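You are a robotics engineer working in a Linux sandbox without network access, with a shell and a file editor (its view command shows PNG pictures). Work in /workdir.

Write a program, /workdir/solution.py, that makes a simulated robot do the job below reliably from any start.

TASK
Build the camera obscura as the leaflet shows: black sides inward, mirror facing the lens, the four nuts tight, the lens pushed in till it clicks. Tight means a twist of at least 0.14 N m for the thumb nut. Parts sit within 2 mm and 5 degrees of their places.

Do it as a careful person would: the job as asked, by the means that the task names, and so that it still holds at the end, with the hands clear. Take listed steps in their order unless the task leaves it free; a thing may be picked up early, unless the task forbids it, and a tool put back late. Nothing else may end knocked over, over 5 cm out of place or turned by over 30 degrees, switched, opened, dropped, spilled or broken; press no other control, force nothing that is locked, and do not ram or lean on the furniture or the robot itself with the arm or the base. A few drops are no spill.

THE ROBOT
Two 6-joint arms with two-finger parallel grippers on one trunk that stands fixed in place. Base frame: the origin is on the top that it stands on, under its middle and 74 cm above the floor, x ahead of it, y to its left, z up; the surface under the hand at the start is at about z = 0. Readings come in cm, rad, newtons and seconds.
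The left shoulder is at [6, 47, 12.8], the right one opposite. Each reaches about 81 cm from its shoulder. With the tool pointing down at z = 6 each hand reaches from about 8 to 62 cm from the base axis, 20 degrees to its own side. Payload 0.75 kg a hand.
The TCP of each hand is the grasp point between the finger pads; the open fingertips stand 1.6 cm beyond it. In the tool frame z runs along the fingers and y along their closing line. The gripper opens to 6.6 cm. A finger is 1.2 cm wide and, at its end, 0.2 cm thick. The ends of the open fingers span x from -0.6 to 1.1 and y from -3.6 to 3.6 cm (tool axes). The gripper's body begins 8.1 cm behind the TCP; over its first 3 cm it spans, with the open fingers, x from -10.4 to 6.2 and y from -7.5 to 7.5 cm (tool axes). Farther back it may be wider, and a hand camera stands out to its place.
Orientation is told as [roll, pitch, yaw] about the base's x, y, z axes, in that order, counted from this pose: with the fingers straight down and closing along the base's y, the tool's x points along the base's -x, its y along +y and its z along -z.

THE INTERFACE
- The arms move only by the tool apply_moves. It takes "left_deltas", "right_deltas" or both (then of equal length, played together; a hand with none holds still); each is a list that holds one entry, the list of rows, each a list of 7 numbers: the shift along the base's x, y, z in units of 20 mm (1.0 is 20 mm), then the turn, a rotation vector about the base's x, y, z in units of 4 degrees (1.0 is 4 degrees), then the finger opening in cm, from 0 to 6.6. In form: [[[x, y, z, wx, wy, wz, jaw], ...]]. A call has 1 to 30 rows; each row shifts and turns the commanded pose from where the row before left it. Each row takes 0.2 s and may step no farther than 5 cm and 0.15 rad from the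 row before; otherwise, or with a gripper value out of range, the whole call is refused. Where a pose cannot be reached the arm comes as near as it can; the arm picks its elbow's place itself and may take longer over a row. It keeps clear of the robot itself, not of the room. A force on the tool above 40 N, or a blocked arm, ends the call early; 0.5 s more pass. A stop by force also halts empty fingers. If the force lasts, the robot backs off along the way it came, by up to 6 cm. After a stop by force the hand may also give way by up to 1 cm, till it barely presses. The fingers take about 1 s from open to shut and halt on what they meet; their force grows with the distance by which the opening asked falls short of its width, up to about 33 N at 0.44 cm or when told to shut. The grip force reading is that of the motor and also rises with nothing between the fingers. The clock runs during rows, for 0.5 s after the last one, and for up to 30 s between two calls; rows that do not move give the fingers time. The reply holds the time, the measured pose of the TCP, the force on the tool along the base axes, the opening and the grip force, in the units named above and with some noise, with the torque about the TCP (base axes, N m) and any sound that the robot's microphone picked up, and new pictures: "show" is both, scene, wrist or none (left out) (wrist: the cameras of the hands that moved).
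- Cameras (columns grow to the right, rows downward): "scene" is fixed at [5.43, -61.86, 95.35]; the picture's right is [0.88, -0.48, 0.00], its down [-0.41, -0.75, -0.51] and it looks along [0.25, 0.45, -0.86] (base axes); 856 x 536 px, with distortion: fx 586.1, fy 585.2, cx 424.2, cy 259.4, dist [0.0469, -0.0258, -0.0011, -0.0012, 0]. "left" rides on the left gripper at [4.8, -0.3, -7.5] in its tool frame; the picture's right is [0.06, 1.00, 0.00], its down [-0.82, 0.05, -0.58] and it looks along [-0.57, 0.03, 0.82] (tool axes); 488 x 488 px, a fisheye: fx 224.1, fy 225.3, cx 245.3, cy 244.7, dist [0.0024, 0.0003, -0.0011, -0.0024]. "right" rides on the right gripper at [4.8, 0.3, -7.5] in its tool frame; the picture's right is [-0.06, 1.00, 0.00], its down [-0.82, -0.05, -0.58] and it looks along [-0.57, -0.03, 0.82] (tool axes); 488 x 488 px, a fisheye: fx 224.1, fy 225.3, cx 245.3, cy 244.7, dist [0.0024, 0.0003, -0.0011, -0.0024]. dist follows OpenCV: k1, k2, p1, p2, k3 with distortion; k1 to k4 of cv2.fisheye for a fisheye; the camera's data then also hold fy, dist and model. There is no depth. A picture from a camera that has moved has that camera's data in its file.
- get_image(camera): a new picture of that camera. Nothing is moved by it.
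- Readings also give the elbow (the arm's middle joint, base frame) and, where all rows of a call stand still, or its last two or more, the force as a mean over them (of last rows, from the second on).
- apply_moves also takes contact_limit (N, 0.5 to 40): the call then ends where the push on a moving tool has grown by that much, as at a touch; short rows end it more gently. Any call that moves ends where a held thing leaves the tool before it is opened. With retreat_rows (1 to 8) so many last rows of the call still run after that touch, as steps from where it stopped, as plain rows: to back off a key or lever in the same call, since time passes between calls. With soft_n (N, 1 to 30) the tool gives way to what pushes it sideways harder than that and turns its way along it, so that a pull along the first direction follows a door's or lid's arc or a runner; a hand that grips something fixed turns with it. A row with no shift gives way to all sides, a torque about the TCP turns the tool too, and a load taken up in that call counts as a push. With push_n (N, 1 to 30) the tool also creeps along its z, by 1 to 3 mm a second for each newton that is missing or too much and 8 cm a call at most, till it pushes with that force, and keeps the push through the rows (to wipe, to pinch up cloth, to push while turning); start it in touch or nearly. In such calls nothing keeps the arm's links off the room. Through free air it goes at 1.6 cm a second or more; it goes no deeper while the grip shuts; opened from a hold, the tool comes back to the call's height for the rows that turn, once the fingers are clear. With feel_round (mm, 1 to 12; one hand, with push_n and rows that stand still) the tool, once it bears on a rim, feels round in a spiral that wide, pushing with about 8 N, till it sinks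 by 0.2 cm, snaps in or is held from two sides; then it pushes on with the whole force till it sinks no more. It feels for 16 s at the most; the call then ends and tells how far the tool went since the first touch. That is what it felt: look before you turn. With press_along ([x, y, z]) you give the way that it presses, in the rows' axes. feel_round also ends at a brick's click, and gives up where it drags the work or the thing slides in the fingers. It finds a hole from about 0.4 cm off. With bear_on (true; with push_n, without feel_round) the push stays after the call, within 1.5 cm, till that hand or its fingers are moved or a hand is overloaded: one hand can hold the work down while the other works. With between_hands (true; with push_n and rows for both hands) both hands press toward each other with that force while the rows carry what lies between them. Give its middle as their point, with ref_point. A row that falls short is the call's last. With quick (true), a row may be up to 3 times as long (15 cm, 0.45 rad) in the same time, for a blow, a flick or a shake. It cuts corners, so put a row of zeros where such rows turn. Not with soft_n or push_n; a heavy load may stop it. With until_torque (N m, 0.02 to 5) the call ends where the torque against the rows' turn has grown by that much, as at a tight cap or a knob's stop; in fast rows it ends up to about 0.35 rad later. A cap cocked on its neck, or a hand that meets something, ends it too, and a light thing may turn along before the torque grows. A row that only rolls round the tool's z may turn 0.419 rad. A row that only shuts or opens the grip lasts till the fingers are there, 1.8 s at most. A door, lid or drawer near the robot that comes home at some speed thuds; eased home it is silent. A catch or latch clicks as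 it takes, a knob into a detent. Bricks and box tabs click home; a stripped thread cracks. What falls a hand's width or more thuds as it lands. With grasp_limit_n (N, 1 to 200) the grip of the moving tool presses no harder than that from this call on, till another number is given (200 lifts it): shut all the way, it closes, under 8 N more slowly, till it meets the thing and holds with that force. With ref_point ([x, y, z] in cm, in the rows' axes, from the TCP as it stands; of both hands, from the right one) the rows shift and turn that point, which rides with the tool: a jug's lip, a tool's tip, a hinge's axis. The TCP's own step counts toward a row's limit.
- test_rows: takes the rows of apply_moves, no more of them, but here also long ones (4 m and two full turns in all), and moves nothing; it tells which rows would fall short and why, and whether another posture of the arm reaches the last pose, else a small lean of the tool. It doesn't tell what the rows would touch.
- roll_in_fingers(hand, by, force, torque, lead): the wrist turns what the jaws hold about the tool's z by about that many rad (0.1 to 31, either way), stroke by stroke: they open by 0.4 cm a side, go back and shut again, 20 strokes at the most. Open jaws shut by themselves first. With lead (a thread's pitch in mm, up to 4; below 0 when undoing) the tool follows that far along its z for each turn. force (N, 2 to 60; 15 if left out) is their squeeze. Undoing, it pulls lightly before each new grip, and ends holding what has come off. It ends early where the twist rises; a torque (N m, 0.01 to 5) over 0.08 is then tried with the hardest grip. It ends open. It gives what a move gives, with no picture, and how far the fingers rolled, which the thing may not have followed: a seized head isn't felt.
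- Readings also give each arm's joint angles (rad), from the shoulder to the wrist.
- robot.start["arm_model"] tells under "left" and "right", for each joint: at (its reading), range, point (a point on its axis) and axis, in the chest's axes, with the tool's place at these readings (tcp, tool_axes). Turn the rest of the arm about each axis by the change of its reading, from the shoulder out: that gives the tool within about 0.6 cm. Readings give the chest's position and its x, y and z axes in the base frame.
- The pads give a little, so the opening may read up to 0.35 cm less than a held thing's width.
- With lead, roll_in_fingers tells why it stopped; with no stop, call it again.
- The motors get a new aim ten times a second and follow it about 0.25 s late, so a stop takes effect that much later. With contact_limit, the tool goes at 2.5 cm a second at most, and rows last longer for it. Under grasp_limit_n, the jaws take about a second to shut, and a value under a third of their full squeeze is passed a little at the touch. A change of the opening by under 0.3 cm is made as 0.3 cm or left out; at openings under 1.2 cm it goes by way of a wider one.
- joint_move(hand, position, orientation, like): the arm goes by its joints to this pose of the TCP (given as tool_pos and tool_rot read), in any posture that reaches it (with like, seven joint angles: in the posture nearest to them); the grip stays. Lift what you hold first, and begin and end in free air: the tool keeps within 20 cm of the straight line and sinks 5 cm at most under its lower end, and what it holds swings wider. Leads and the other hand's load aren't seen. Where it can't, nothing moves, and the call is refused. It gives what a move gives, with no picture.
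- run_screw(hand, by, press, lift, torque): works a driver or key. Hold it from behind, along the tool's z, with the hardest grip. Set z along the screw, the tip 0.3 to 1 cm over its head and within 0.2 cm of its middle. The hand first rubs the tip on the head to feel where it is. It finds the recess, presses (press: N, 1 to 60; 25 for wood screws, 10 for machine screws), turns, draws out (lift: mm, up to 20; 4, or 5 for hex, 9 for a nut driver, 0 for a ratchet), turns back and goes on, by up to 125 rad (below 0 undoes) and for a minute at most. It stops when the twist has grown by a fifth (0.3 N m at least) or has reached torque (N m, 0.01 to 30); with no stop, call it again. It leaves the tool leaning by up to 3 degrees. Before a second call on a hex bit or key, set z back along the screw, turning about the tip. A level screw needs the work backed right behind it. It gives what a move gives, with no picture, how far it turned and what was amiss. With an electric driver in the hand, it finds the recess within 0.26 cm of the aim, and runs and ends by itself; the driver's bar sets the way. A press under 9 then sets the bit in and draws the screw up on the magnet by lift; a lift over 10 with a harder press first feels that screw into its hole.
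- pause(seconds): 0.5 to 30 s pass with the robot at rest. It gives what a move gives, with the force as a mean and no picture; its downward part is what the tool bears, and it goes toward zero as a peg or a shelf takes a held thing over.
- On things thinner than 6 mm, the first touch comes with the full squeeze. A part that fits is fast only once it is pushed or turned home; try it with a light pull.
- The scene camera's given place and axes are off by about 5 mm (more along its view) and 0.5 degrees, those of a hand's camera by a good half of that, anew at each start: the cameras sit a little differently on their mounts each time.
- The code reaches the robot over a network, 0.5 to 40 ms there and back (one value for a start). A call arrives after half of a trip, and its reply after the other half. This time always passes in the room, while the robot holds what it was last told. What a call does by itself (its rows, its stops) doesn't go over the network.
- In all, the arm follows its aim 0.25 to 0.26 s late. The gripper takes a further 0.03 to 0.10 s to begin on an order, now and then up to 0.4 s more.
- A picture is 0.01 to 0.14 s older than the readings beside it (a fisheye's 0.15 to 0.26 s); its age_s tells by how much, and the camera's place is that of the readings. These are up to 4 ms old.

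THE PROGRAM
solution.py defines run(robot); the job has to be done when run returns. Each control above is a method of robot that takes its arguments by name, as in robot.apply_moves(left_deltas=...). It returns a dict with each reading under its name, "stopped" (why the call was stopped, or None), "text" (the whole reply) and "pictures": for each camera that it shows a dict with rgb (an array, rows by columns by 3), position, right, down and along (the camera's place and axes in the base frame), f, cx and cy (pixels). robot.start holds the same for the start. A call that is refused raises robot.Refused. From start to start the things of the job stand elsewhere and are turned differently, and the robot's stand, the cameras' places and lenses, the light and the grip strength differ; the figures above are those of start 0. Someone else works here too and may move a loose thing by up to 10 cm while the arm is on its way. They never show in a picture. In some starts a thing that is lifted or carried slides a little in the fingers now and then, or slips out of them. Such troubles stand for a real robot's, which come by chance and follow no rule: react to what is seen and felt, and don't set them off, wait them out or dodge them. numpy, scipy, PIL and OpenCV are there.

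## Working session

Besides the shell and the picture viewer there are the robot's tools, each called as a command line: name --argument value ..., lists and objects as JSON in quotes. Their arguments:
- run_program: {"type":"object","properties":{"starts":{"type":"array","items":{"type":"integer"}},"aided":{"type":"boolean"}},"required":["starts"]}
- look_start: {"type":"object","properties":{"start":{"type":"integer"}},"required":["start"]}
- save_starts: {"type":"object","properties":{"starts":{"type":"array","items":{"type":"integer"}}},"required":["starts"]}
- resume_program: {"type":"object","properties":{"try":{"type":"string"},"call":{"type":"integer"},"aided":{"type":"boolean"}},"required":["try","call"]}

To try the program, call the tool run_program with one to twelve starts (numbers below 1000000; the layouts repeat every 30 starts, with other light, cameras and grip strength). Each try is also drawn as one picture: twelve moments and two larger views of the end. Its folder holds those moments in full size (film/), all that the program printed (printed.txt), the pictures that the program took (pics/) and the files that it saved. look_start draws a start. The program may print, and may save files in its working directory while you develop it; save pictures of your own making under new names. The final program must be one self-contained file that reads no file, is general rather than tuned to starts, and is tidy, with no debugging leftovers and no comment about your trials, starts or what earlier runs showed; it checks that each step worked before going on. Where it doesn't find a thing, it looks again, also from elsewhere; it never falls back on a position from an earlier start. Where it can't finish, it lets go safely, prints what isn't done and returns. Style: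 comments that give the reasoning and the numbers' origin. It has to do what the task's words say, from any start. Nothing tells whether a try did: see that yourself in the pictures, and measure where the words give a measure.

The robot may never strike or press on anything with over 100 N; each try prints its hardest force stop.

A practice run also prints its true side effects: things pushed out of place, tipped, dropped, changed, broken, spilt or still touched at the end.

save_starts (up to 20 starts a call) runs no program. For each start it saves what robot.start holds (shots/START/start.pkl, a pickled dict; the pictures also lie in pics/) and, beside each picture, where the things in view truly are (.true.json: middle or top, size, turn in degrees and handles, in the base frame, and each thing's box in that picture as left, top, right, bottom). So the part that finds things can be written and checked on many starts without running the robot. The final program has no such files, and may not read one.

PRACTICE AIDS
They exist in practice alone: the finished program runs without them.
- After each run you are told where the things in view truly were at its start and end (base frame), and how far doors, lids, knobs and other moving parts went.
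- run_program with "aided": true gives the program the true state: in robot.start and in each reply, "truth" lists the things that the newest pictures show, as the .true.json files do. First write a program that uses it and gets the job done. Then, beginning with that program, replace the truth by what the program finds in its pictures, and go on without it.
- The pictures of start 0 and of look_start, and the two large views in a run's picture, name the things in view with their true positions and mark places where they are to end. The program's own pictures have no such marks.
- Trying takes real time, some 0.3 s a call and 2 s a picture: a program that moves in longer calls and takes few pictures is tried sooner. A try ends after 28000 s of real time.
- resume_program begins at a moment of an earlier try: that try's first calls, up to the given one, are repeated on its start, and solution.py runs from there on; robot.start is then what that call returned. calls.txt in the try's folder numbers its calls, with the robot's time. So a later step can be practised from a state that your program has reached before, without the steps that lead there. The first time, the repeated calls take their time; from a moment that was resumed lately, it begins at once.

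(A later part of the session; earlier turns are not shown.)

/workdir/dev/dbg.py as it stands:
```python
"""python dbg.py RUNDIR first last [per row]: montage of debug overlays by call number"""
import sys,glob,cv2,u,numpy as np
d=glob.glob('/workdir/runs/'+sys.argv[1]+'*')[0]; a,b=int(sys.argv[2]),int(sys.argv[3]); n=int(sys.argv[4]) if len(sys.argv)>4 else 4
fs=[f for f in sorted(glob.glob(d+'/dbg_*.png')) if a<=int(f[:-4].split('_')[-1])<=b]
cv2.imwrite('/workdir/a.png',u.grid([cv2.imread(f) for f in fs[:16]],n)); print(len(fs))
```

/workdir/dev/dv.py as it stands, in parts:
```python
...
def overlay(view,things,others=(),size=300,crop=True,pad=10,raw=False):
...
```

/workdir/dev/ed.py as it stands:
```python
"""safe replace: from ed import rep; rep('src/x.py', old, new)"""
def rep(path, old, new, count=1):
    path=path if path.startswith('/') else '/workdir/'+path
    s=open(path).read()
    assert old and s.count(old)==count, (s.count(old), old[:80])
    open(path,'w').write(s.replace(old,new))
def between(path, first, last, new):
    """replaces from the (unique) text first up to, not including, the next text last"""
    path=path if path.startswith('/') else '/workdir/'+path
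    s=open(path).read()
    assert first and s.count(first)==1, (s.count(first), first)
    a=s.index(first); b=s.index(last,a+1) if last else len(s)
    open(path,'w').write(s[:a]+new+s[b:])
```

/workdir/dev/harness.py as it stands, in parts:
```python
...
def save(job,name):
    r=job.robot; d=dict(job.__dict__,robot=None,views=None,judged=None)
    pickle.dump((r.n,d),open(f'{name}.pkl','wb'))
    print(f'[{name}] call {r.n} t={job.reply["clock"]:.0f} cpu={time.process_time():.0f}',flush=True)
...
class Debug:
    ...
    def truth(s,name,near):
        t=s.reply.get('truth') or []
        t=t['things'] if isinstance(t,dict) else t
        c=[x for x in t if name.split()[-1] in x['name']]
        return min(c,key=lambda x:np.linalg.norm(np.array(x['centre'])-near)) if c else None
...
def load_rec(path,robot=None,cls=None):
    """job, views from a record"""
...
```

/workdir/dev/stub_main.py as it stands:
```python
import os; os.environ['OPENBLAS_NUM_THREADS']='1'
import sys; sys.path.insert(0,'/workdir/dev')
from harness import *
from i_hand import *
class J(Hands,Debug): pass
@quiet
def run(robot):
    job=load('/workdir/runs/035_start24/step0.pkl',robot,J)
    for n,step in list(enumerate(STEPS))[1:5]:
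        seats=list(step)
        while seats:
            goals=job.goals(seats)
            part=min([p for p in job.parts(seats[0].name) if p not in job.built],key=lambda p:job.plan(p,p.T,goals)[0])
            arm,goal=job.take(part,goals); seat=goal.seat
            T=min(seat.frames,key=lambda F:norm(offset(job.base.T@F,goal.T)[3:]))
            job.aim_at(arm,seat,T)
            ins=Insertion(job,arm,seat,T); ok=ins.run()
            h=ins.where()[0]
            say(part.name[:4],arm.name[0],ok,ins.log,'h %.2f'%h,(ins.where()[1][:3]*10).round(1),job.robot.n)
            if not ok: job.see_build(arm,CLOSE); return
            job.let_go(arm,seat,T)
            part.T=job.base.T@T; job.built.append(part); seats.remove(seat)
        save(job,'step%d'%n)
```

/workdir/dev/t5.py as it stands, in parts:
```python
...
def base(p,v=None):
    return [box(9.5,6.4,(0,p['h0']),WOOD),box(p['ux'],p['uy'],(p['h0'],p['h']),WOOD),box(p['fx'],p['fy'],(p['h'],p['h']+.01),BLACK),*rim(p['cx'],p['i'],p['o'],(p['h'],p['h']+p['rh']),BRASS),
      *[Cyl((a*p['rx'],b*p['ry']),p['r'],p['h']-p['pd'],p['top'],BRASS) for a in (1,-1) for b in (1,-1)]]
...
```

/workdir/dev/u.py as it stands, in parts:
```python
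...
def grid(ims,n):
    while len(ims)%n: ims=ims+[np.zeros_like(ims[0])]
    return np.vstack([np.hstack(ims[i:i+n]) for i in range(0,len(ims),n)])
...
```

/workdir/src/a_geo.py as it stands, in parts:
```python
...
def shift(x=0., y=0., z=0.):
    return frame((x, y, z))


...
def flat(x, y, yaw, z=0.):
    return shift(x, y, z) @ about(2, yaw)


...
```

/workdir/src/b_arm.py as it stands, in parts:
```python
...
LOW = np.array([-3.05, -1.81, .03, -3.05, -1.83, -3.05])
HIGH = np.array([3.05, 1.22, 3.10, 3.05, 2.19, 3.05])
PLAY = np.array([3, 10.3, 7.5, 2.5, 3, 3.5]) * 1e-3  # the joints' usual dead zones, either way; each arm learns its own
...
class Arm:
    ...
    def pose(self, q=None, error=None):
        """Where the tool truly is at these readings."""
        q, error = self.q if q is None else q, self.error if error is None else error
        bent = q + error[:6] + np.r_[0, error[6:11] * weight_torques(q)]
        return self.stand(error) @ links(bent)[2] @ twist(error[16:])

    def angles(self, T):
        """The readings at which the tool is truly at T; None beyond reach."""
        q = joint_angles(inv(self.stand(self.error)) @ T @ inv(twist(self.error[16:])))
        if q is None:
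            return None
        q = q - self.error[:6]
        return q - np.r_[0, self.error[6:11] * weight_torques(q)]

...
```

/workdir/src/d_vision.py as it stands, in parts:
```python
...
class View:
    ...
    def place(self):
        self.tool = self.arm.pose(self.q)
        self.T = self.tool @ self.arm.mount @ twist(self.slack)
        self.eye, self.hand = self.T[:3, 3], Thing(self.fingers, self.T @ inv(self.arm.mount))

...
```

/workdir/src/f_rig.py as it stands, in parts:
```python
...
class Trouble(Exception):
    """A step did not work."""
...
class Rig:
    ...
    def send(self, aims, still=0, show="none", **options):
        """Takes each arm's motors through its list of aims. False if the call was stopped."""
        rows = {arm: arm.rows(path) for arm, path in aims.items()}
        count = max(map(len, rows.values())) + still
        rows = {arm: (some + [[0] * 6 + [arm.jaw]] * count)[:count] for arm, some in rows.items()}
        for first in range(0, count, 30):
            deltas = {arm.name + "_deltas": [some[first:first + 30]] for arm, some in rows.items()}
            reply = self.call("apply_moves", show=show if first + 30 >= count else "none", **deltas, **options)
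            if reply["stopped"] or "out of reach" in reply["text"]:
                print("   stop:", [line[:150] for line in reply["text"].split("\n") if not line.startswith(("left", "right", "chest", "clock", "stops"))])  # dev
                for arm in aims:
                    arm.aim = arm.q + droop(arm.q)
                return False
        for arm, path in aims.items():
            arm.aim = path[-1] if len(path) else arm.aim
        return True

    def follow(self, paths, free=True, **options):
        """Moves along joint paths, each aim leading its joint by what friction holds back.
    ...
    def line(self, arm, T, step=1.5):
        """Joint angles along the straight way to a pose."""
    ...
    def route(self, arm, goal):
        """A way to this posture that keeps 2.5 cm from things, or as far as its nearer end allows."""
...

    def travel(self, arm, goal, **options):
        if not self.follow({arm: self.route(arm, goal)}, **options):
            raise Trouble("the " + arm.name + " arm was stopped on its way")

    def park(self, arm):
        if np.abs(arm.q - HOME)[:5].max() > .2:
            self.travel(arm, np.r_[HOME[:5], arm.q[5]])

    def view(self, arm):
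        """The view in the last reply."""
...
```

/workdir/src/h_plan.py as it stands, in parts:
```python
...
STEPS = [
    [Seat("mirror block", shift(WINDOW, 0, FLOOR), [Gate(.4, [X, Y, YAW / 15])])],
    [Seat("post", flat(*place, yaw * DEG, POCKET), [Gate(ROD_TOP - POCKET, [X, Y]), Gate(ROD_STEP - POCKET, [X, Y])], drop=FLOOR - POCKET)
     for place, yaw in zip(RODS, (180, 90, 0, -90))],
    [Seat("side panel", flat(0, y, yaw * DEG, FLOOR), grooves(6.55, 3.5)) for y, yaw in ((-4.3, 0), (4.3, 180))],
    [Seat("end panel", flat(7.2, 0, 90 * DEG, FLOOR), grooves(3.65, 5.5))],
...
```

```bash
cd /workdir; tail -60 runs/047_start24/log.txt; tail -12 runs/047_start24/calls.txt
```

```text
   167 post 0.86 0.81 0.74 0.81 mm [ 0.1 -0.1  0.6] deg [ 0.   0.  -0.1]
   168 at grasp off mm [-0.2 -0.6  0.1] deg [-0.1  0.2  0.2] Fz 3.6 gap 4.03
   169 shut off mm [-0.2 -1.  -1.4] deg [0.  0.2 0.2] Fz 7.2 gap 2.1
   176 build 0.65 mm [ 0.3 -0.2  0.3] deg [ 0.   0.  -0.2]
   180 build 0.66 mm [ 0.1 -0.3  0.2] deg [ 0.  0. -0.]
   181    hover h 10.12 [-0.1 -1.6  0.  -0.4 -0.1 -0.1]  Fz 2.3 gap 2.1
   182    hover h 10.10 [ 1.4  0.2  0.  -0.2  0.1  0. ]  Fz -0.8 gap 2.1
   183    hover h 9.79 [ 0.6  0.8  0.   0.3 -0.2  0.1]  Fz -3.3 gap 2.1
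   184   gate 9.6 feel h 8.85 off mm [-0.1  0.4  0. ] deg [0.  0.9 0.4] Fz 5.0 gap 2.1
   185    hover h 9.22 [ 0.1 -0.5  0.   0.1  0.1  0.2]  Fz 3.3 gap 2.1
   186   gate 8.9 feel h 8.14 off mm [ 0.5 -0.8  0. ] deg [-0.3  0.7  0.3] Fz 3.0 gap 2.1
   187    slide 6.64 h 6.94 off mm [ 0.3 -0.6  0. ] deg [ 0.  -0.1 -0.1] Fz 1.1 gap 2.1
   188    slide 5.14 h 5.26 off mm [ 0.5 -0.4  0. ] deg [ 0.2 -0.5  0.1] Fz 3.7 gap 2.1
   189    slide 3.64 h 3.96 off mm [ 0.8 -0.5  0. ] deg [ 0.3 -0.6  0. ] Fz 3.6 gap 2.1
   190    slide 2.14 h 2.43 off mm [ 1.  -0.3  0. ] deg [ 0.3 -0.7  0.1] Fz 4.7 gap 2.1
   191    slide 0.70 h 1.28 off mm [ 1.8 -0.1  0. ] deg [ 0.4 -1.1  0.4] Fz 4.8 gap 2.1
post l True  8.85 8.14 h 1.00 [ 0.3 -2.   0. ] 192
   194 build 0.59 mm [0.4 0.8 0.1] deg [ 0.  0. -0.]
   194 post 0.73 0.67 mm [-0.9  0.3  0.1] deg [ 0.3 -0.2 -1.5]
  rattle 0 seen [ 0.1 -1.1  0.1] [ 0.  0. -2.] true z 0.0 tilt 0
[step1] call 196 t=458 cpu=12
   200 side p 0.77 mm [-0.4 -0.5  0.2] deg [-0.  -0.  -0.1]
  take side panel left cost 0.2 lean 15
   202 side p 0.77 mm [ 0.1 -0.7  0.1] deg [-0. -0. -0.]
   204 at grasp off mm [0.  0.5 0.3] deg [-0.4 -0.4 -0.1] Fz 0.8 gap 2.42
   205 shut off mm [0.9 0.7 0.3] deg [-0.4 -0.3 -0.2] Fz 1.8 gap 0.28
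   211 build 0.69 mm [-0.9 -0.2 -0.5] deg [ 0.  -0.   0.1]
   214 build 0.68 mm [ 0.  -0.  -0.1] deg [ 0. -0. -0.]
   215    hover h 8.35 [-0.1  0.   0.  -0.  -0.2  0. ]  Fz 2.1 gap 0.28
   216   gate 8.0 feel h 7.33 off mm [-1.4  0.5  0. ] deg [-0.3  0.7  0.5] Fz 1.1 gap 0.28
   217    hover h 7.61 [ 0.8  0.9  0.   0.  -0.   0. ]  Fz -6.3 gap 0.28
   218   gate 7.2 feel h 6.44 off mm [-1.   0.1 -0. ] deg [-0.4  0.9  0.5] Fz -2.4 gap 0.28
   219    slide 4.94 h 5.31 off mm [-0.1 -1.2  0. ] deg [ 0.1 -0.4  0.1] Fz 2.0 gap 0.28
   220    slide 3.44 h 3.61 off mm [-0.1 -1.4  0. ] deg [ 0.2 -0.6  0.2] Fz 4.2 gap 0.28
   221    slide 1.94 h 2.30 off mm [ 0.2 -1.3  0. ] deg [ 0.2 -1.   0.1] Fz 5.3 gap 0.28
   222    slide 0.44 h 0.78 off mm [ 0.3 -1.2  0. ] deg [ 0.2 -0.8  0.2] Fz 3.5 gap 0.28
side l True  7.33 6.44 h -0.06 [ 0.2 -1.3  0. ] 223
   225 build 0.55 mm [-0.6  0.8  0.6] deg [ 0.1 -0.   0. ]
   225 side p 0.84 0.82 mm [ 2.7 -0.1 -0.6] deg [-0.5 -2.7 -0.1]
  rattle 0 seen [-0.4  0.9 -0.7] [ 3. -0. -0.] true z 0.0 tilt 0
   229 side p 0.78 mm [-0.4 -0.4 -0.1] deg [-0.   0.  -0.1]
  take side panel right cost 0.8 lean 15
   231 side p 0.70 mm [ 0.1 -0.2 -0.1] deg [ 0.  -0.  -0.1]
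   234 at grasp off mm [0.3 0.2 0.6] deg [0.3 0.  0. ] Fz -2.2 gap 2.42
   235 shut off mm [0.4 0.2 0.8] deg [0.3 0.  0.1] Fz 0.3 gap 0.28
   stop: []
Traceback (most recent call last):
  File "/workdir/dev/harness.py", line 70, in run
    try: f(robot)
         ~^^^^^^^
  File "solution.py", line 16, in run
    job.aim_at(arm,seat,T)
    ~~~~~~~~~~^^^^^^^^^^^^
  File "/workdir/src/i_hand.py", line 230, in aim_at
    self.travel(arm, arm.angles(tool(seat.depth + 2.2)))
    ~~~~~~~~~~~^^^^^^^^^^^^^^^^^^^^^^^^^^^^^^^^^^^^^^^^^
  File "/workdir/src/f_rig.py", line 214, in travel
    raise Trouble("the " + arm.name + " arm was stopped on its way")
f_rig.Trouble: the right arm was stopped on its way

228 526.2 s apply_moves
229 531.6 s apply_moves
230 532.5 s apply_moves
231 533.2 s apply_moves
232 534.2 s apply_moves
233 534.9 s apply_moves
234 535.6 s apply_moves
235 536.7 s apply_moves
236 537.4 s apply_moves
237 538.8 s apply_moves
238 539.5 s apply_moves
239 546.1 s apply_moves
```

View /workdir/runs/047_start24/film.png

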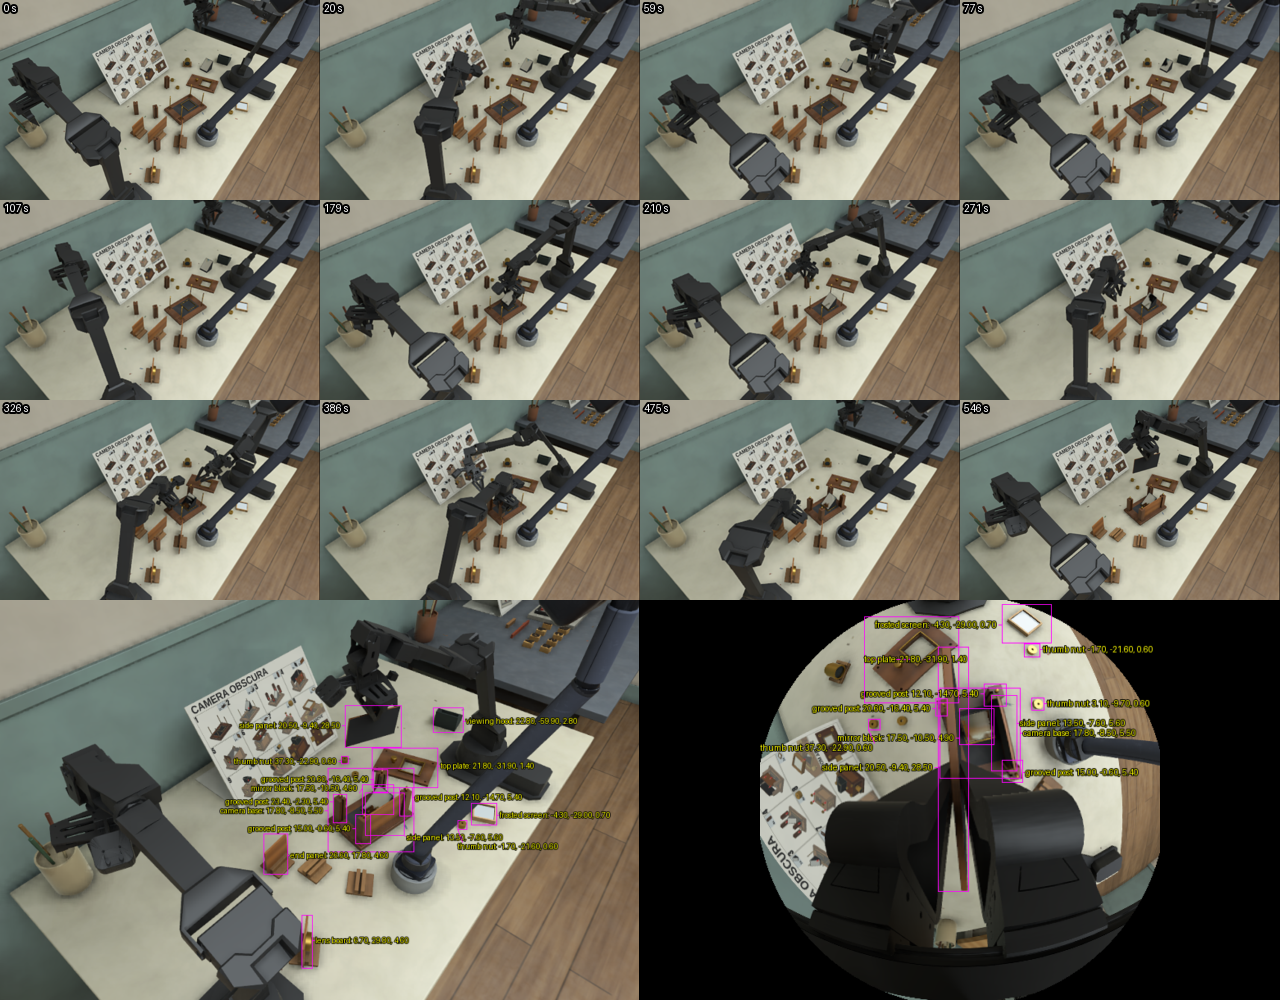

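```bash
cd /workdir; cat > solution.py <<'E'
def run(robot):
    print(robot.start['text'][:1500])
E
```

```text
(no output)
```

resume_program --try "047_start24" --call 239

```text
start 24: the program ran to its end; ended at 546 s after 0 calls; force stops 0; side effects: obscura front is still touched; picture: runs/048_start24/film.png
truly, at the start (base frame, cm): camera base middle [17.8, -8.7, 5.5], turned -102.0 degrees; mirror block middle [27.6, -45.2, 3.1], turned -94.0 degrees; grooved post middle [26.8, 5.2, 4.0], turned 148.0 degrees; grooved post middle [36.1, -16.0, 4.0], turned 80.0 degrees; grooved post middle [13.9, 19.2, 4.0], turned -11.0 degrees; grooved post middle [35.9, 9.7, 4.0], turned -45.0 degrees; side panel middle [7.9, 9.7, 4.6], turned -60.0 degrees; side panel middle [18.5, 13.3, 4.6], turned -90.0 degrees; end panel middle [26.6, 17.8, 4.6], turned -88.0 degrees; lens board middle [6.7, 29.8, 4.6], turned -56.0 degrees; top plate middle [21.8, -31.9, 1.4], turned -165.0 degrees; frosted screen middle [-4.3, -29.0, 0.7], turned -68.0 degrees; viewing hood middle [22.8, -59.9, 2.8], turned -81.0 degrees; thumb nut middle [37.3, -22.9, 0.6], turned 71.0 degrees; thumb nut middle [-1.7, -21.6, 0.6], turned 85.0 degrees; thumb nut middle [30.9, -19.6, 0.6], turned -100.0 degrees
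truly, at the end (base frame, cm): camera base middle [17.8, -8.5, 5.5], turned -101.0 degrees; mirror block middle [17.5, -10.5, 4.9], turned -101.0 degrees; grooved post middle [23.4, -2.2, 5.4], turned 169.0 degrees; grooved post middle [20.6, -16.4, 5.4], turned 79.0 degrees; grooved post middle [12.1, -14.7, 5.4], turned -11.0 degrees; grooved post middle [15.0, -0.5, 5.4], turned -101.0 degrees; side panel middle [20.7, -9.0, 28.1], turned 67.0 degrees; side panel middle [13.5, -7.6, 5.6], turned -101.0 degrees; end panel middle [26.6, 17.8, 4.6], turned -88.0 degrees; lens board middle [6.7, 29.8, 4.6], turned -56.0 degrees; top plate middle [21.8, -31.9, 1.4], turned -165.0 degrees; frosted screen middle [-4.3, -29.0, 0.7], turned -68.0 degrees; viewing hood middle [22.8, -59.9, 2.8], turned -81.0 degrees; thumb nut middle [3.1, -9.7, 0.6], turned 68.0 degrees; thumb nut middle [37.3, -22.9, 0.6], turned 71.0 degrees; thumb nut middle [-1.7, -21.6, 0.6], turned 85.0 degrees
clock: 545.8
left_tool_pos: [30.63, 46.7, 29.01]
left_tool_rot: [-0.007, 0.017, 2.672]
left_wrist_force: [2.3, 0.3, 0.6]
left_wrist_torque: [0.0, 0.04, -0.01]
left_finger_gap: 1.68
left_grip_force: 0.0
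left_joint angles: [0.01, -0.365, 0.0, 1.733, 0.003, 1.754, 2.681]
left_elbow: [0.89, 47.1, 43.0]
right_tool_pos: [19.96, -8.13, 31.18]
right_tool_rot: [-0.042, 0.154, 1.126]
right_wrist_force: [2.7, 11.5, 2.6]
right_wrist_torque: [1.1, -0.37, 0.05]
right_finger_gap: 0.28
right_grip_force: 31.1
right_joint angles: [1.237, 0.407, 0.0, 0.721, -0.03, 2.173, 0.094]
right_elbow: [11.68, -30.6, 38.0]
right hand out of reach, approached as far as the arm can: row 30 (row 30: joint 5 at its end (1 is at the shoulder); short by 0.4 cm and 0.052 rad)
right joints allow a turn about the tool's z of: [2.967, -3.142]
chest position: [0.0, -0.01, 12.8]
chest axes: [[1.0, 0.0, 0.0], [0.0, 1.0, 0.0], [0.0, 0.0, 1.0]]
```

```bash
cd /workdir; cp dev/stub_main.py solution.py; ls runs/047_start24/rec_023*; cat > dev/t34.py <<'E'
from harness import *
from i_hand import *
class J(Hands,Debug): pass
job,views=load_rec('047_start24/rec_0238*',None,J)
arm=job.right
print(arm.q, arm.aim-arm.q)
for s in STEPS[2]:
    T=s.frames[0]
    q=arm.angles(job.base.T@shift(z=s.depth+2.2)@T@s.gates[0].pose@inv(arm.hold))
    print(q)
    try:
        p=job.route(arm,q); print(len(p)); print(p[::3])
    except Exception as e: print(e)
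E
cd dev; python t34.py
```

```text
runs/047_start24/rec_0236_shut.pkl
runs/047_start24/rec_0238_lifted.pkl
[1.5  0.63 1.04 0.16 1.2  2.54] [ 0.   -0.02 -0.01 -0.    0.    0.01]
[ 1.41 -0.08  1.83 -0.02  1.01 -3.06]
64
[[ 1.5   0.61  0.99  0.15  1.27  2.55]
 [ 1.5   0.56  0.9   0.14  1.41  2.48]
 [ 1.49  0.52  0.94  0.14  1.4   2.19]
 [ 1.49  0.49  0.97  0.13  1.4   1.9 ]
 [ 1.48  0.45  1.01  0.12  1.39  1.62]
 [ 1.48  0.42  1.04  0.11  1.38  1.33]
 [ 1.48  0.39  1.08  0.1   1.38  1.04]
 [ 1.47  0.35  1.11  0.09  1.37  0.75]
 [ 1.47  0.32  1.15  0.09  1.36  0.47]
 [ 1.46  0.28  1.19  0.08  1.35  0.18]
 [ 1.46  0.25  1.22  0.07  1.35 -0.11]
 [ 1.45  0.21  1.26  0.06  1.34 -0.4 ]
 [ 1.45  0.18  1.29  0.05  1.33 -0.68]
 [ 1.44  0.15  1.33  0.04  1.33 -0.97]
 [ 1.44  0.11  1.37  0.04  1.32 -1.26]
 [ 1.44  0.08  1.4   0.03  1.31 -1.54]
 [ 1.43  0.04  1.44  0.02  1.31 -1.83]
 [ 1.43  0.01  1.47  0.01  1.3  -2.12]
 [ 1.42 -0.02  1.51  0.    1.29 -2.41]
 [ 1.42 -0.06  1.54 -0.01  1.28 -2.69]
 [ 1.41 -0.09  1.58 -0.01  1.28 -2.98]
 [ 1.41 -0.08  1.83 -0.02  1.01 -3.06]]
[ 1.22  0.42  1.16 -0.06  1.84 -0.13]
37
[[ 1.5   0.6   1.01  0.15  1.26  2.55]
 [ 1.5   0.5   0.92  0.15  1.45  2.58]
 [ 1.48  0.45  0.89  0.13  1.56  2.38]
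 [ 1.45  0.44  0.89  0.1   1.63  2.08]
 [ 1.42  0.42  0.89  0.08  1.69  1.77]
 [ 1.39  0.4   0.89  0.06  1.76  1.47]
 [ 1.35  0.38  0.89  0.03  1.83  1.17]
 [ 1.32  0.36  0.89  0.01  1.9   0.86]
 [ 1.29  0.35  0.89 -0.02  1.96  0.56]
 [ 1.26  0.33  0.89 -0.04  2.03  0.25]
 [ 1.23  0.31  0.89 -0.06  2.1  -0.05]
 [ 1.22  0.35  0.99 -0.07  2.01 -0.14]
 [ 1.22  0.42  1.16 -0.06  1.84 -0.13]]
```

```bash
cd /workdir; python - <<'E'
import sys; sys.path.insert(0,'dev')
from ed import *
rep('src/b_arm.py','HIGH = np.array([3.05, 1.22, 3.10, 3.05, 2.19, 3.05])','HIGH = np.array([3.05, 1.22, 3.10, 3.05, 2.15, 3.05])')
between('src/f_rig.py','    def travel(self','    def park(','''    def travel(self, arm, goal, **options):
        for _ in range(3):  # on a long way the aim may drift out of reach
            if self.follow({arm: self.route(arm, goal)}, **options):
                return
            if self.reply["stopped"]:
                break
        raise Trouble("the " + arm.name + " arm was stopped on its way")

''')
rep('src/f_rig.py','''[line[:150] for line in reply["text"].split("\\n") if not line.startswith(("left", "right", "chest", "clock", "stops"))]''','''reply["stopped"], [line[:150] for line in reply["text"].split("\\n") if "reach" in line]''')
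rep('solution.py',"035_start24/step0.pkl","047_start24/step1.pkl")
rep('solution.py',"[1:5]","[2:6]")
E
cd src && python -c "import i_hand"; cd ..; cp solution.py dev/stub_main.py
```

```text
(no output)
```

resume_program --try "047_start24" --call 196 --aided true

```text
start 24: the program ran to its end; ended at 634 s after 94 calls; force stops 0; side effects: obscura end is still touched; picture: runs/049_start24/film.png
truly, at the start (base frame, cm): camera base middle [17.8, -8.7, 5.5], turned -102.0 degrees; mirror block middle [27.6, -45.2, 3.1], turned -94.0 degrees; grooved post middle [26.8, 5.2, 4.0], turned 148.0 degrees; grooved post middle [36.1, -16.0, 4.0], turned 80.0 degrees; grooved post middle [13.9, 19.2, 4.0], turned -11.0 degrees; grooved post middle [35.9, 9.7, 4.0], turned -45.0 degrees; side panel middle [7.9, 9.7, 4.6], turned -60.0 degrees; side panel middle [18.5, 13.3, 4.6], turned -90.0 degrees; end panel middle [26.6, 17.8, 4.6], turned -88.0 degrees; lens board middle [6.7, 29.8, 4.6], turned -56.0 degrees; top plate middle [21.8, -31.9, 1.4], turned -165.0 degrees; frosted screen middle [-4.3, -29.0, 0.7], turned -68.0 degrees; viewing hood middle [22.8, -59.9, 2.8], turned -81.0 degrees; thumb nut middle [37.3, -22.9, 0.6], turned 71.0 degrees; thumb nut middle [-1.7, -21.6, 0.6], turned 85.0 degrees; thumb nut middle [30.9, -19.6, 0.6], turned -100.0 degrees
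truly, at the end (base frame, cm): camera base middle [17.9, -8.5, 5.5], turned -101.0 degrees; mirror block middle [17.5, -10.5, 4.9], turned -101.0 degrees; grooved post middle [23.4, -2.3, 5.4], turned 168.0 degrees; grooved post middle [20.7, -16.4, 5.4], turned 79.0 degrees; grooved post middle [12.2, -14.7, 5.8], turned -8.0 degrees; grooved post middle [15.0, -0.6, 5.4], turned -101.0 degrees; side panel middle [22.0, -9.3, 5.6], turned 79.0 degrees; side panel middle [13.6, -7.6, 5.6], turned -101.0 degrees; end panel middle [16.9, -15.3, 13.4], turned -12.0 degrees; lens board middle [6.7, 29.8, 4.6], turned -56.0 degrees; top plate middle [21.8, -31.9, 1.4], turned -165.0 degrees; frosted screen middle [-4.3, -29.0, 0.7], turned -68.0 degrees; viewing hood middle [22.8, -59.9, 2.8], turned -81.0 degrees; thumb nut middle [3.1, -9.7, 0.6], turned 68.0 degrees; thumb nut middle [37.3, -22.9, 0.6], turned 71.0 degrees; thumb nut middle [-1.7, -21.6, 0.6], turned 85.0 degrees
side l True  7.29 6.55 h 0.12 [-0.1 -2.1  0. ] 225
  rattle 0 seen [-0.5  0.4 -0.5] [ 2.  0. -0.] true z 0.0 tilt 0
side r True  7.10 6.38 h 0.15 [-1.2  1.3  0. ] 259
  rattle 0 seen [ 0.2 -0.  -0.5] [1. 0. 0.] true z 0.0 tilt 0
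end  r False  8.32 h 8.32 [-1.6  3.4  0. ] 289
```

```bash
cd /workdir; tail -32 runs/049_start24/log.txt; cd dev; python dbg.py 049 262 292 4
```

```text
   236 shut off mm [-0.5  1.2 -0.7] deg [ 0.1 -0.4  0.1] Fz -0.3 gap 0.28
   stop: None ['right hand out of reach, approached as far as the arm can: row 1 (row 1: joint 5 at its end (1 is at the shoulder); short by 0.5 cm and 0.052 rad)']
   245 build 0.59 mm [ 0.3 -2.5  0.2] deg [-0.  -0.  -0.1]
   249 build 0.60 mm [0.1 0.4 0.1] deg [-0.  0. -0.]
   250    hover h 8.30 [-0.7  0.4  0.  -0.1  0.1  0. ]  Fz 2.7 gap 0.28
   251   gate 8.0 feel h 7.10 off mm [ 0.5 -1.5  0. ] deg [-0.1 -1.1 -0.1] Fz 1.2 gap 0.28
   252    hover h 7.13 [-0.8 -0.1  0.  -0.1  0.1 -0.1]  Fz 0.7 gap 0.28
   253    hover h 7.33 [-0.2  0.5  0.   0.1  0.  -0.2]  Fz -4.5 gap 0.28
   254   gate 7.2 feel h 6.38 off mm [ 0.5 -1.9 -0. ] deg [-0.2 -1.1 -0.1] Fz 1.9 gap 0.28
   255    slide 4.88 h 4.86 off mm [-0.9 -2.   0. ] deg [-0.1  0.1  0.1] Fz 2.1 gap 0.28
   256    slide 3.38 h 3.31 off mm [-0.7 -1.6  0. ] deg [-0.2 -0.1  0.1] Fz 3.5 gap 0.28
   257    slide 1.88 h 1.86 off mm [-0.5 -1.2  0. ] deg [-0.1  0.2 -0.1] Fz 4.1 gap 0.28
   258    slide 0.38 h 0.39 off mm [-0.2 -1.3  0. ] deg [-0.   0.  -0.1] Fz 5.9 gap 0.28
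side r True  7.10 6.38 h 0.15 [-1.2  1.3  0. ] 259
   261 build 0.56 mm [-0.4  0.3 -0.6] deg [ 0.  -0.  -0.1]
   261 side p 0.71 0.63 mm [ 0.3  0.1 -0.5] deg [ 0.4 -0.6  0.1]
  rattle 0 seen [ 0.2 -0.  -0.5] [1. 0. 0.] true z 0.0 tilt 0
[step2] call 263 t=588 cpu=5
   265 end pa 0.60 mm [-0.4  2.5  0.1] deg [ 0.  -0.  -0.6]
  take end panel right cost 4.0 lean 45
   268 end pa 0.43 mm [-0.1 -2.4  0.5] deg [-0.   0.   0.2]
   275 at grasp off mm [ 0.5 -0.2  0.1] deg [ 0.2 -0.2  0. ] Fz -2.3 gap 2.38
   276 shut off mm [-0.3  0.1  1.5] deg [ 0.2 -0.   0.2] Fz 0.8 gap 0.28
   282 build 0.53 mm [ 0.1 -0.2 -0.7] deg [-0. -0. -0.]
   284 build 0.54 mm [-0.6 -0.1 -0.1] deg [ 0.  -0.  -0.2]
   285    hover h 8.49 [ 1.   0.8  0.   0.1 -0.2  0. ]  Fz 2.4 gap 0.28
   286    hover h 8.41 [-0.5  1.4  0.   0.3  0.3 -0.1]  Fz 8.2 gap 0.28
   287    hover h 8.39 [-1.2  1.   0.  -0.   0.2 -0.3]  Fz 4.7 gap 0.28
   288    hover h 8.38 [-0.7  1.4  0.   0.3  0.1  0.1]  Fz 2.1 gap 0.28
   289   gate 7.9 feel h 8.32 off mm [-3.4 -1.6  0. ] deg [-1.2  0.2 -0.3] Fz 16.3 gap 0.28
end  r False  8.32 h 8.32 [-1.6  3.4  0. ] 289
   290 build 0.54 mm [ 0.3  0.3 -0.1] deg [-0.  -0.   0.1]
8
```

View /workdir/a.png

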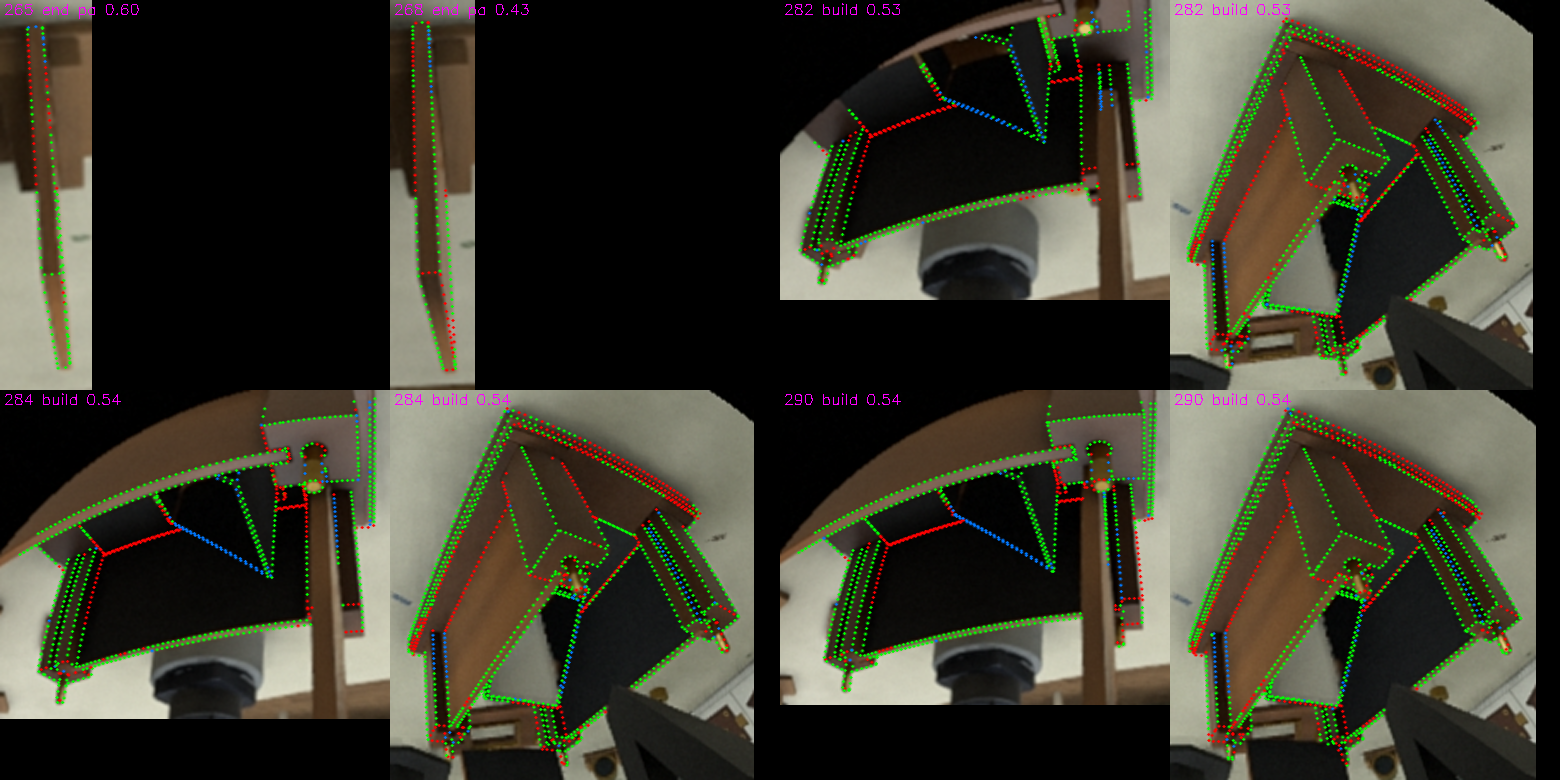

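```bash
cd /workdir/dev; cat > t34.py <<'E'
from harness import *
from i_hand import *
import dv,u
class J(Hands,Debug): pass
ims=[]
for n in (277,279,282,284,290):
    try: job,views=load_rec('049_start24/rec_%04d*'%n,None,J)
    except Exception as e: print(n,e); continue
    arm=job.right; part=arm.load; part.T=arm.pose()@arm.hold
    t=job.truth('end panel',part.middle)
    print(n,'est',part.middle,'tilt %.1f'%(np.arccos(part.T[2,2])/DEG),'true',t and (t['centre'],t.get('tilt'),t['yaw']), 'q',arm.q)
    print('   base',job.base.T[:3,3],[ (x['centre'],x.get('tilt')) for x in job.reply['truth'] if 'post' in x['name'] or 'base' in x['name']] if isinstance(job.reply['truth'],list) else '')
    for v in views:
        v.place(); ims.append(dv.overlay(v,[part],job.things,size=390,pad=30))
u.save('/workdir/a.png',u.grid(ims,4))
E
ls ../runs/049_start24/rec_02[789]*; python t34.py
```

```text
../runs/049_start24/rec_0277_shut.pkl
../runs/049_start24/rec_0279_lifted.pkl
../runs/049_start24/rec_0282_build.pkl
../runs/049_start24/rec_0284_build.pkl
../runs/049_start24/rec_0290_build.pkl
277 est [26.1  18.13  4.63] tilt 0.2 true ([26.6, 17.9, 4.7], 0, -88.0) q [ 1.19  0.78  1.05  0.49  0.58 -0.69]
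   base [17.29 -8.44  0.12] [([17.9, -8.5, 5.5], 0), ([23.4, -2.3, 5.4], 0), ([20.7, -16.5, 5.4], 0), ([12.2, -14.8, 5.8], 1), ([15.0, -0.6, 5.4], 0)]
279 est [26.33 18.59  8.75] tilt 0.5 true ([26.8, 18.3, 8.8], 1, -88.0) q [ 1.19  0.76  0.95  0.42  0.69 -0.6 ]
   base [17.29 -8.44  0.12] [([17.9, -8.5, 5.5], 0), ([23.4, -2.3, 5.4], 0), ([20.7, -16.5, 5.4], 0), ([12.2, -14.8, 5.8], 1), ([15.0, -0.6, 5.4], 0)]
282 est [ 15.6  -15.81  17.16] tilt 8.4 true ([16.4, -15.9, 16.5], 8, -11.0) q [ 0.83  0.13  1.77  0.76  1.73 -2.12]
   base [17.3  -8.46  0.04] [([17.9, -8.5, 5.5], 0), ([23.4, -2.3, 5.4], 0), ([20.7, -16.5, 5.4], 0), ([12.2, -14.8, 5.8], 1), ([15.0, -0.6, 5.4], 0)]
284 est [ 16.04 -15.68  14.43] tilt 6.0 true ([16.9, -15.7, 13.8], 5, -11.0) q [ 0.83  0.15  1.82  0.73  1.64 -2.18]
   base [17.24 -8.47  0.03] [([17.9, -8.5, 5.5], 0), ([23.4, -2.3, 5.4], 0), ([20.7, -16.5, 5.4], 0), ([12.2, -14.8, 5.8], 1), ([15.0, -0.6, 5.4], 0)]
290 est [ 15.95 -15.21  13.93] tilt 6.8 true ([16.9, -15.3, 13.4], 3, -12.0) q [ 0.83  0.16  1.82  0.74  1.63 -2.19]
   base [17.27 -8.44  0.02] [([17.9, -8.5, 5.5], 0), ([23.4, -2.3, 5.4], 0), ([20.7, -16.4, 5.4], 0), ([12.2, -14.7, 5.8], 1), ([15.0, -0.6, 5.4], 0)]
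```

View /workdir/a.png

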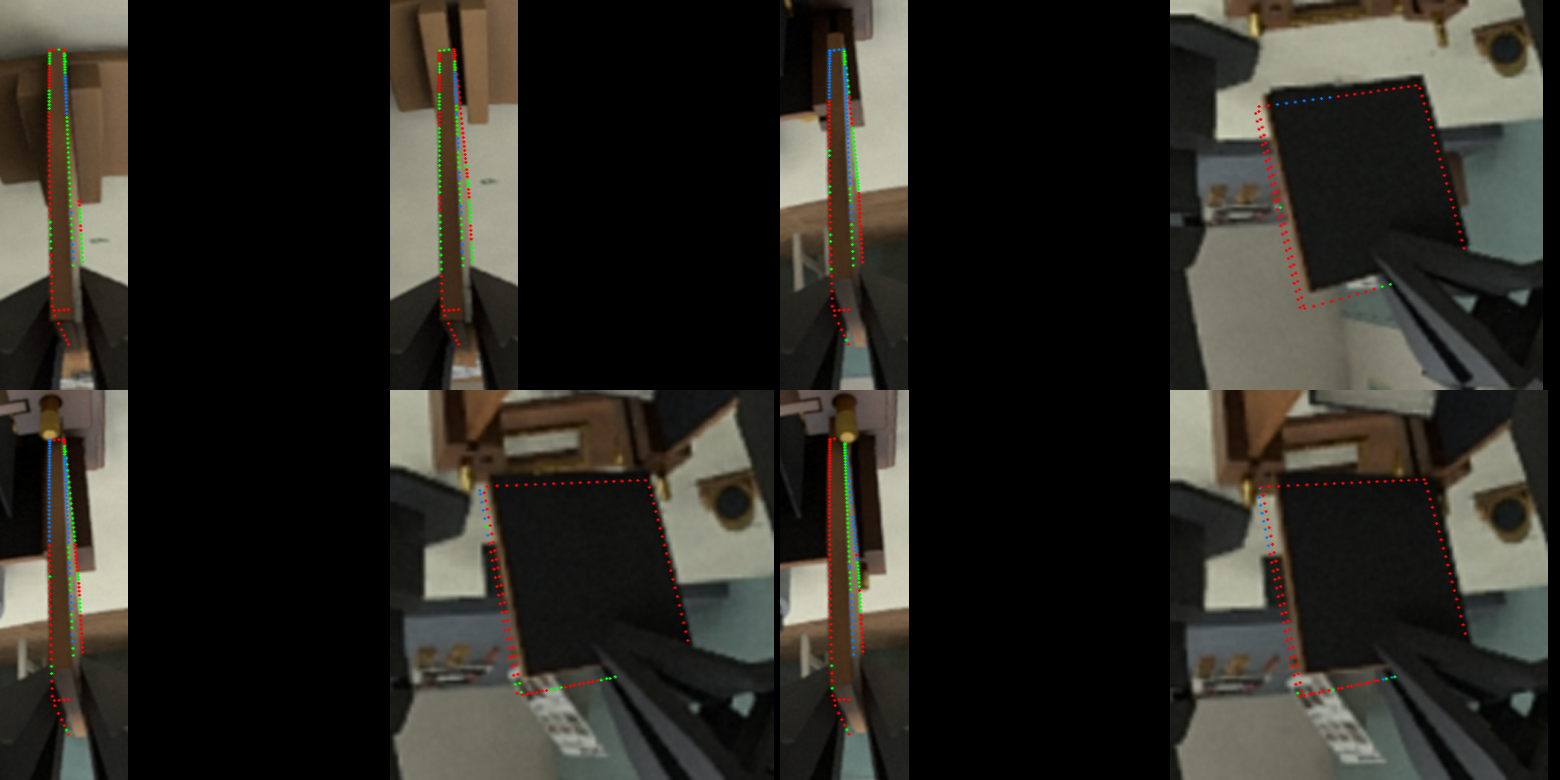

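```bash
cd /workdir/dev; cat > t35.py <<'E'
from harness import *
from i_hand import *
import dv,u
class J(Hands,Debug): pass
for f in sorted(glob.glob('/workdir/runs/'+sys.argv[1]+'*/rec_*')):
    job,views=load_rec(f.split('runs/')[1],None,J)
    T=job.reply.get('truth') or []
    b=[x for x in T if 'base' in x['name']]
    if not b: continue
    b=b[0]; B=flat(*b['centre'][:2],b['yaw']*DEG)
    s=''
    for x in T:
        p=at(inv(B),x['centre'])
        if abs(p[0])<12 and abs(p[1])<8 and 'base' not in x['name'] and 'mirror' not in x['name']: s+=' %s(%.1f %.1f %.1f t%d y%.0f)'%(x['name'].split()[-1][:4],*p,x['tilt'],(x['yaw']-b['yaw']+45)%90-45)
    print(f.split('rec_')[1][:-4],b['centre'][:2],b['yaw'],s)
E
python t35.py 049; sed -n 1,32p ../runs/049_start24/log.txt
```

```text
0206_shut [17.9, -8.5] -101.0  post(-7.2 4.2 5.4 t0 y0) post(7.2 4.3 5.4 t0 y1) post(7.3 -4.4 5.8 t1 y0) post(-7.2 -4.4 5.4 t0 y1)
0208_lifted [17.9, -8.5] -101.0  post(-7.2 4.2 5.4 t0 y0) post(7.2 4.3 5.4 t0 y1) post(7.3 -4.4 5.8 t1 y0) post(-7.2 -4.4 5.4 t0 y1)
0211_build [17.9, -8.5] -101.0  post(-7.2 4.2 5.4 t0 y0) post(7.2 4.3 5.4 t0 y1) post(7.3 -4.4 5.8 t1 y0) post(-7.2 -4.4 5.4 t0 y1) pane(-0.1 -4.1 14.5 t5 y-1)
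0214_build [17.9, -8.5] -101.0  post(-7.2 4.2 5.4 t0 y0) post(7.2 4.3 5.4 t0 y1) post(7.3 -4.4 5.8 t1 y0) post(-7.2 -4.4 5.4 t0 y1) pane(-0.0 -4.2 14.5 t3 y0)
0227_build [17.9, -8.5] -101.0  post(-7.2 4.2 5.4 t0 y0) post(7.2 4.3 5.4 t0 y0) post(7.3 -4.4 5.8 t0 y2) post(-7.2 -4.4 5.4 t0 y0) pane(-0.1 -4.4 5.6 t0 y0)
0227_seated [17.9, -8.5] -101.0  post(-7.2 4.2 5.4 t0 y0) post(7.2 4.3 5.4 t0 y0) post(7.3 -4.4 5.8 t0 y2) post(-7.2 -4.4 5.4 t0 y0) pane(-0.1 -4.4 5.6 t0 y0)
0237_shut [17.9, -8.5] -101.0  post(-7.2 4.2 5.4 t0 y0) post(7.2 4.3 5.4 t0 y0) post(7.3 -4.4 5.8 t1 y2) post(-7.2 -4.4 5.4 t0 y0) pane(-0.1 -4.4 5.6 t0 y0)
0239_lifted [17.9, -8.5] -101.0  post(-7.2 4.2 5.4 t0 y0) post(7.2 4.3 5.4 t0 y0) post(7.3 -4.4 5.8 t1 y2) post(-7.2 -4.4 5.4 t0 y0) pane(-0.1 -4.4 5.6 t0 y0)
0245_build [17.9, -8.5] -101.0  post(-7.2 4.2 5.4 t0 y0) post(7.2 4.3 5.4 t0 y0) post(7.3 -4.4 5.8 t1 y2) post(-7.2 -4.4 5.4 t0 y0) pane(1.5 4.0 17.8 t4 y0) pane(-0.1 -4.4 5.6 t0 y0)
0249_build [17.9, -8.5] -101.0  post(-7.2 4.2 5.4 t0 y0) post(7.2 4.3 5.4 t0 y0) post(7.3 -4.4 5.8 t1 y2) post(-7.2 -4.4 5.4 t0 y0) pane(-0.0 4.3 14.6 t5 y0) pane(-0.1 -4.4 5.6 t0 y0)
0261_build [17.9, -8.5] -101.0  post(-7.1 4.2 5.4 t0 y-1) post(7.3 4.3 5.4 t0 y0) post(7.3 -4.4 5.8 t1 y3) post(-7.2 -4.4 5.4 t0 y0) pane(0.1 4.2 5.6 t0 y0) pane(-0.1 -4.4 5.6 t0 y0)
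0261_seated [17.9, -8.5] -101.0  post(-7.1 4.2 5.4 t0 y-1) post(7.3 4.3 5.4 t0 y0) post(7.3 -4.4 5.8 t1 y3) post(-7.2 -4.4 5.4 t0 y0) pane(0.1 4.2 5.6 t0 y0) pane(-0.1 -4.4 5.6 t0 y0)
0277_shut [17.9, -8.5] -101.0  post(-7.1 4.2 5.4 t0 y-1) post(7.3 4.3 5.4 t0 y0) post(7.3 -4.4 5.8 t1 y3) post(-7.2 -4.4 5.4 t0 y0) pane(0.1 4.2 5.6 t0 y0) pane(-0.1 -4.4 5.6 t0 y0)
0279_lifted [17.9, -8.5] -101.0  post(-7.1 4.2 5.4 t0 y-1) post(7.3 4.3 5.4 t0 y0) post(7.3 -4.4 5.8 t1 y3) post(-7.2 -4.4 5.4 t0 y0) pane(0.1 4.2 5.6 t0 y0) pane(-0.1 -4.4 5.6 t0 y0)
0282_build [17.9, -8.5] -101.0  post(-7.1 4.2 5.4 t0 y-1) post(7.3 4.3 5.4 t0 y0) post(7.3 -4.4 5.8 t1 y3) post(-7.2 -4.4 5.4 t0 y0) pane(0.1 4.2 5.6 t0 y0) pane(-0.1 -4.4 5.6 t0 y0) pane(7.6 -0.1 16.5 t8 y0)
0284_build [17.9, -8.5] -101.0  post(-7.1 4.2 5.4 t0 y-1) post(7.3 4.3 5.4 t0 y0) post(7.3 -4.4 5.8 t1 y3) post(-7.2 -4.4 5.4 t0 y0) pane(0.1 4.2 5.6 t0 y0) pane(-0.1 -4.4 5.6 t0 y0) pane(7.3 0.4 13.8 t5 y0)
0290_build [17.9, -8.5] -101.0  post(-7.1 4.2 5.4 t0 y-1) post(7.2 4.3 5.4 t0 y0) post(7.2 -4.4 5.8 t1 y3) post(-7.2 -4.4 5.4 t0 y0) pane(0.0 4.2 5.6 t0 y0) pane(-0.1 -4.4 5.6 t0 y0) pane(6.9 0.3 13.4 t3 y-1)
   200 side p 0.77 mm [-0.2 -0.7  0.3] deg [-0. -0. -0.]
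  take side panel left cost 0.2 lean 15
   202 side p 0.77 mm [-0.2 -0.8 -0.3] deg [-0.  -0.  -0.1]
   204 at grasp off mm [0.7 0.1 1.1] deg [0.  0.1 0. ] Fz -3.9 gap 2.42
   205 shut off mm [ 1.2 -0.4  2.1] deg [0.  0.1 0. ] Fz 0.7 gap 0.28
   211 build 0.66 mm [-0.5 -0.3 -0.7] deg [ 0.  -0.   0.4]
   214 build 0.66 mm [0.2 0.  0. ] deg [ 0. -0. -0.]
   215    hover h 8.50 [ 0.2 -0.2  0.   0.1 -0.1 -0.1]  Fz 2.6 gap 0.28
   216   gate 8.0 feel h 7.29 off mm [-1.1 -1.2  0. ] deg [-0.3  0.8  0.1] Fz -3.7 gap 0.28
   217    hover h 7.23 [-0.6 -0.1  0.  -0.1  0.   0.1]  Fz -2.8 gap 0.28
   218    hover h 7.83 [-0.  -0.2  0.  -0.   0.   0.1]  Fz -4.1 gap 0.28
   219   gate 7.2 feel h 6.55 off mm [-1.8 -0.9 -0. ] deg [-0.3  0.5  0. ] Fz 0.9 gap 0.28
   220    slide 5.05 h 5.39 off mm [-0.4 -1.5  0. ] deg [-0.1 -0.4 -0.2] Fz 0.6 gap 0.28
   221    slide 3.55 h 3.98 off mm [ 0.1 -1.9  0. ] deg [ 0.  -0.9 -0.1] Fz 2.9 gap 0.28
   222    slide 2.05 h 2.31 off mm [-0.4 -1.8  0. ] deg [-0.1 -0.4 -0.1] Fz 3.4 gap 0.28
   223    slide 0.55 h 0.86 off mm [-0.2 -1.9  0. ] deg [-0.  -0.4 -0.3] Fz 4.4 gap 0.28
   224    slide 0.30 h 0.72 off mm [-0.2 -1.4  0. ] deg [-0.  -0.6  0. ] Fz 0.0 gap 0.28
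side l True  7.29 6.55 h 0.12 [-0.1 -2.1  0. ] 225
   227 build 0.49 mm [-0.7  0.8  0.7] deg [ 0.1 -0.   0.1]
   227 side p 0.84 0.78 mm [ 2.   0.1 -0.5] deg [-0.4 -2.3 -0.3]
  rattle 0 seen [-0.5  0.4 -0.5] [ 2.  0. -0.] true z 0.0 tilt 0
   231 side p 0.81 mm [-0.5 -0.3 -0.1] deg [-0.  0. -0.]
  take side panel right cost 0.8 lean 15
   233 side p 0.73 mm [ 0.1  0.1 -0.1] deg [ 0.  -0.  -0.1]
   235 at grasp off mm [ 0.2  0.4 -0.8] deg [ 0.  -0.1  0.1] Fz -1.3 gap 2.42
   236 shut off mm [-0.5  1.2 -0.7] deg [ 0.1 -0.4  0.1] Fz -0.3 gap 0.28
   stop: None ['right hand out of reach, approached as far as the arm can: row 1 (row 1: joint 5 at its end (1 is at the shoulder); short by 0.5 cm and 0.052 rad)']
   245 build 0.59 mm [ 0.3 -2.5  0.2] deg [-0.  -0.  -0.1]
   249 build 0.60 mm [0.1 0.4 0.1] deg [-0.  0. -0.]
   250    hover h 8.30 [-0.7  0.4  0.  -0.1  0.1  0. ]  Fz 2.7 gap 0.28
   251   gate 8.0 feel h 7.10 off mm [ 0.5 -1.5  0. ] deg [-0.1 -1.1 -0.1] Fz 1.2 gap 0.28
   252    hover h 7.13 [-0.8 -0.1  0.  -0.1  0.1 -0.1]  Fz 0.7 gap 0.28
```

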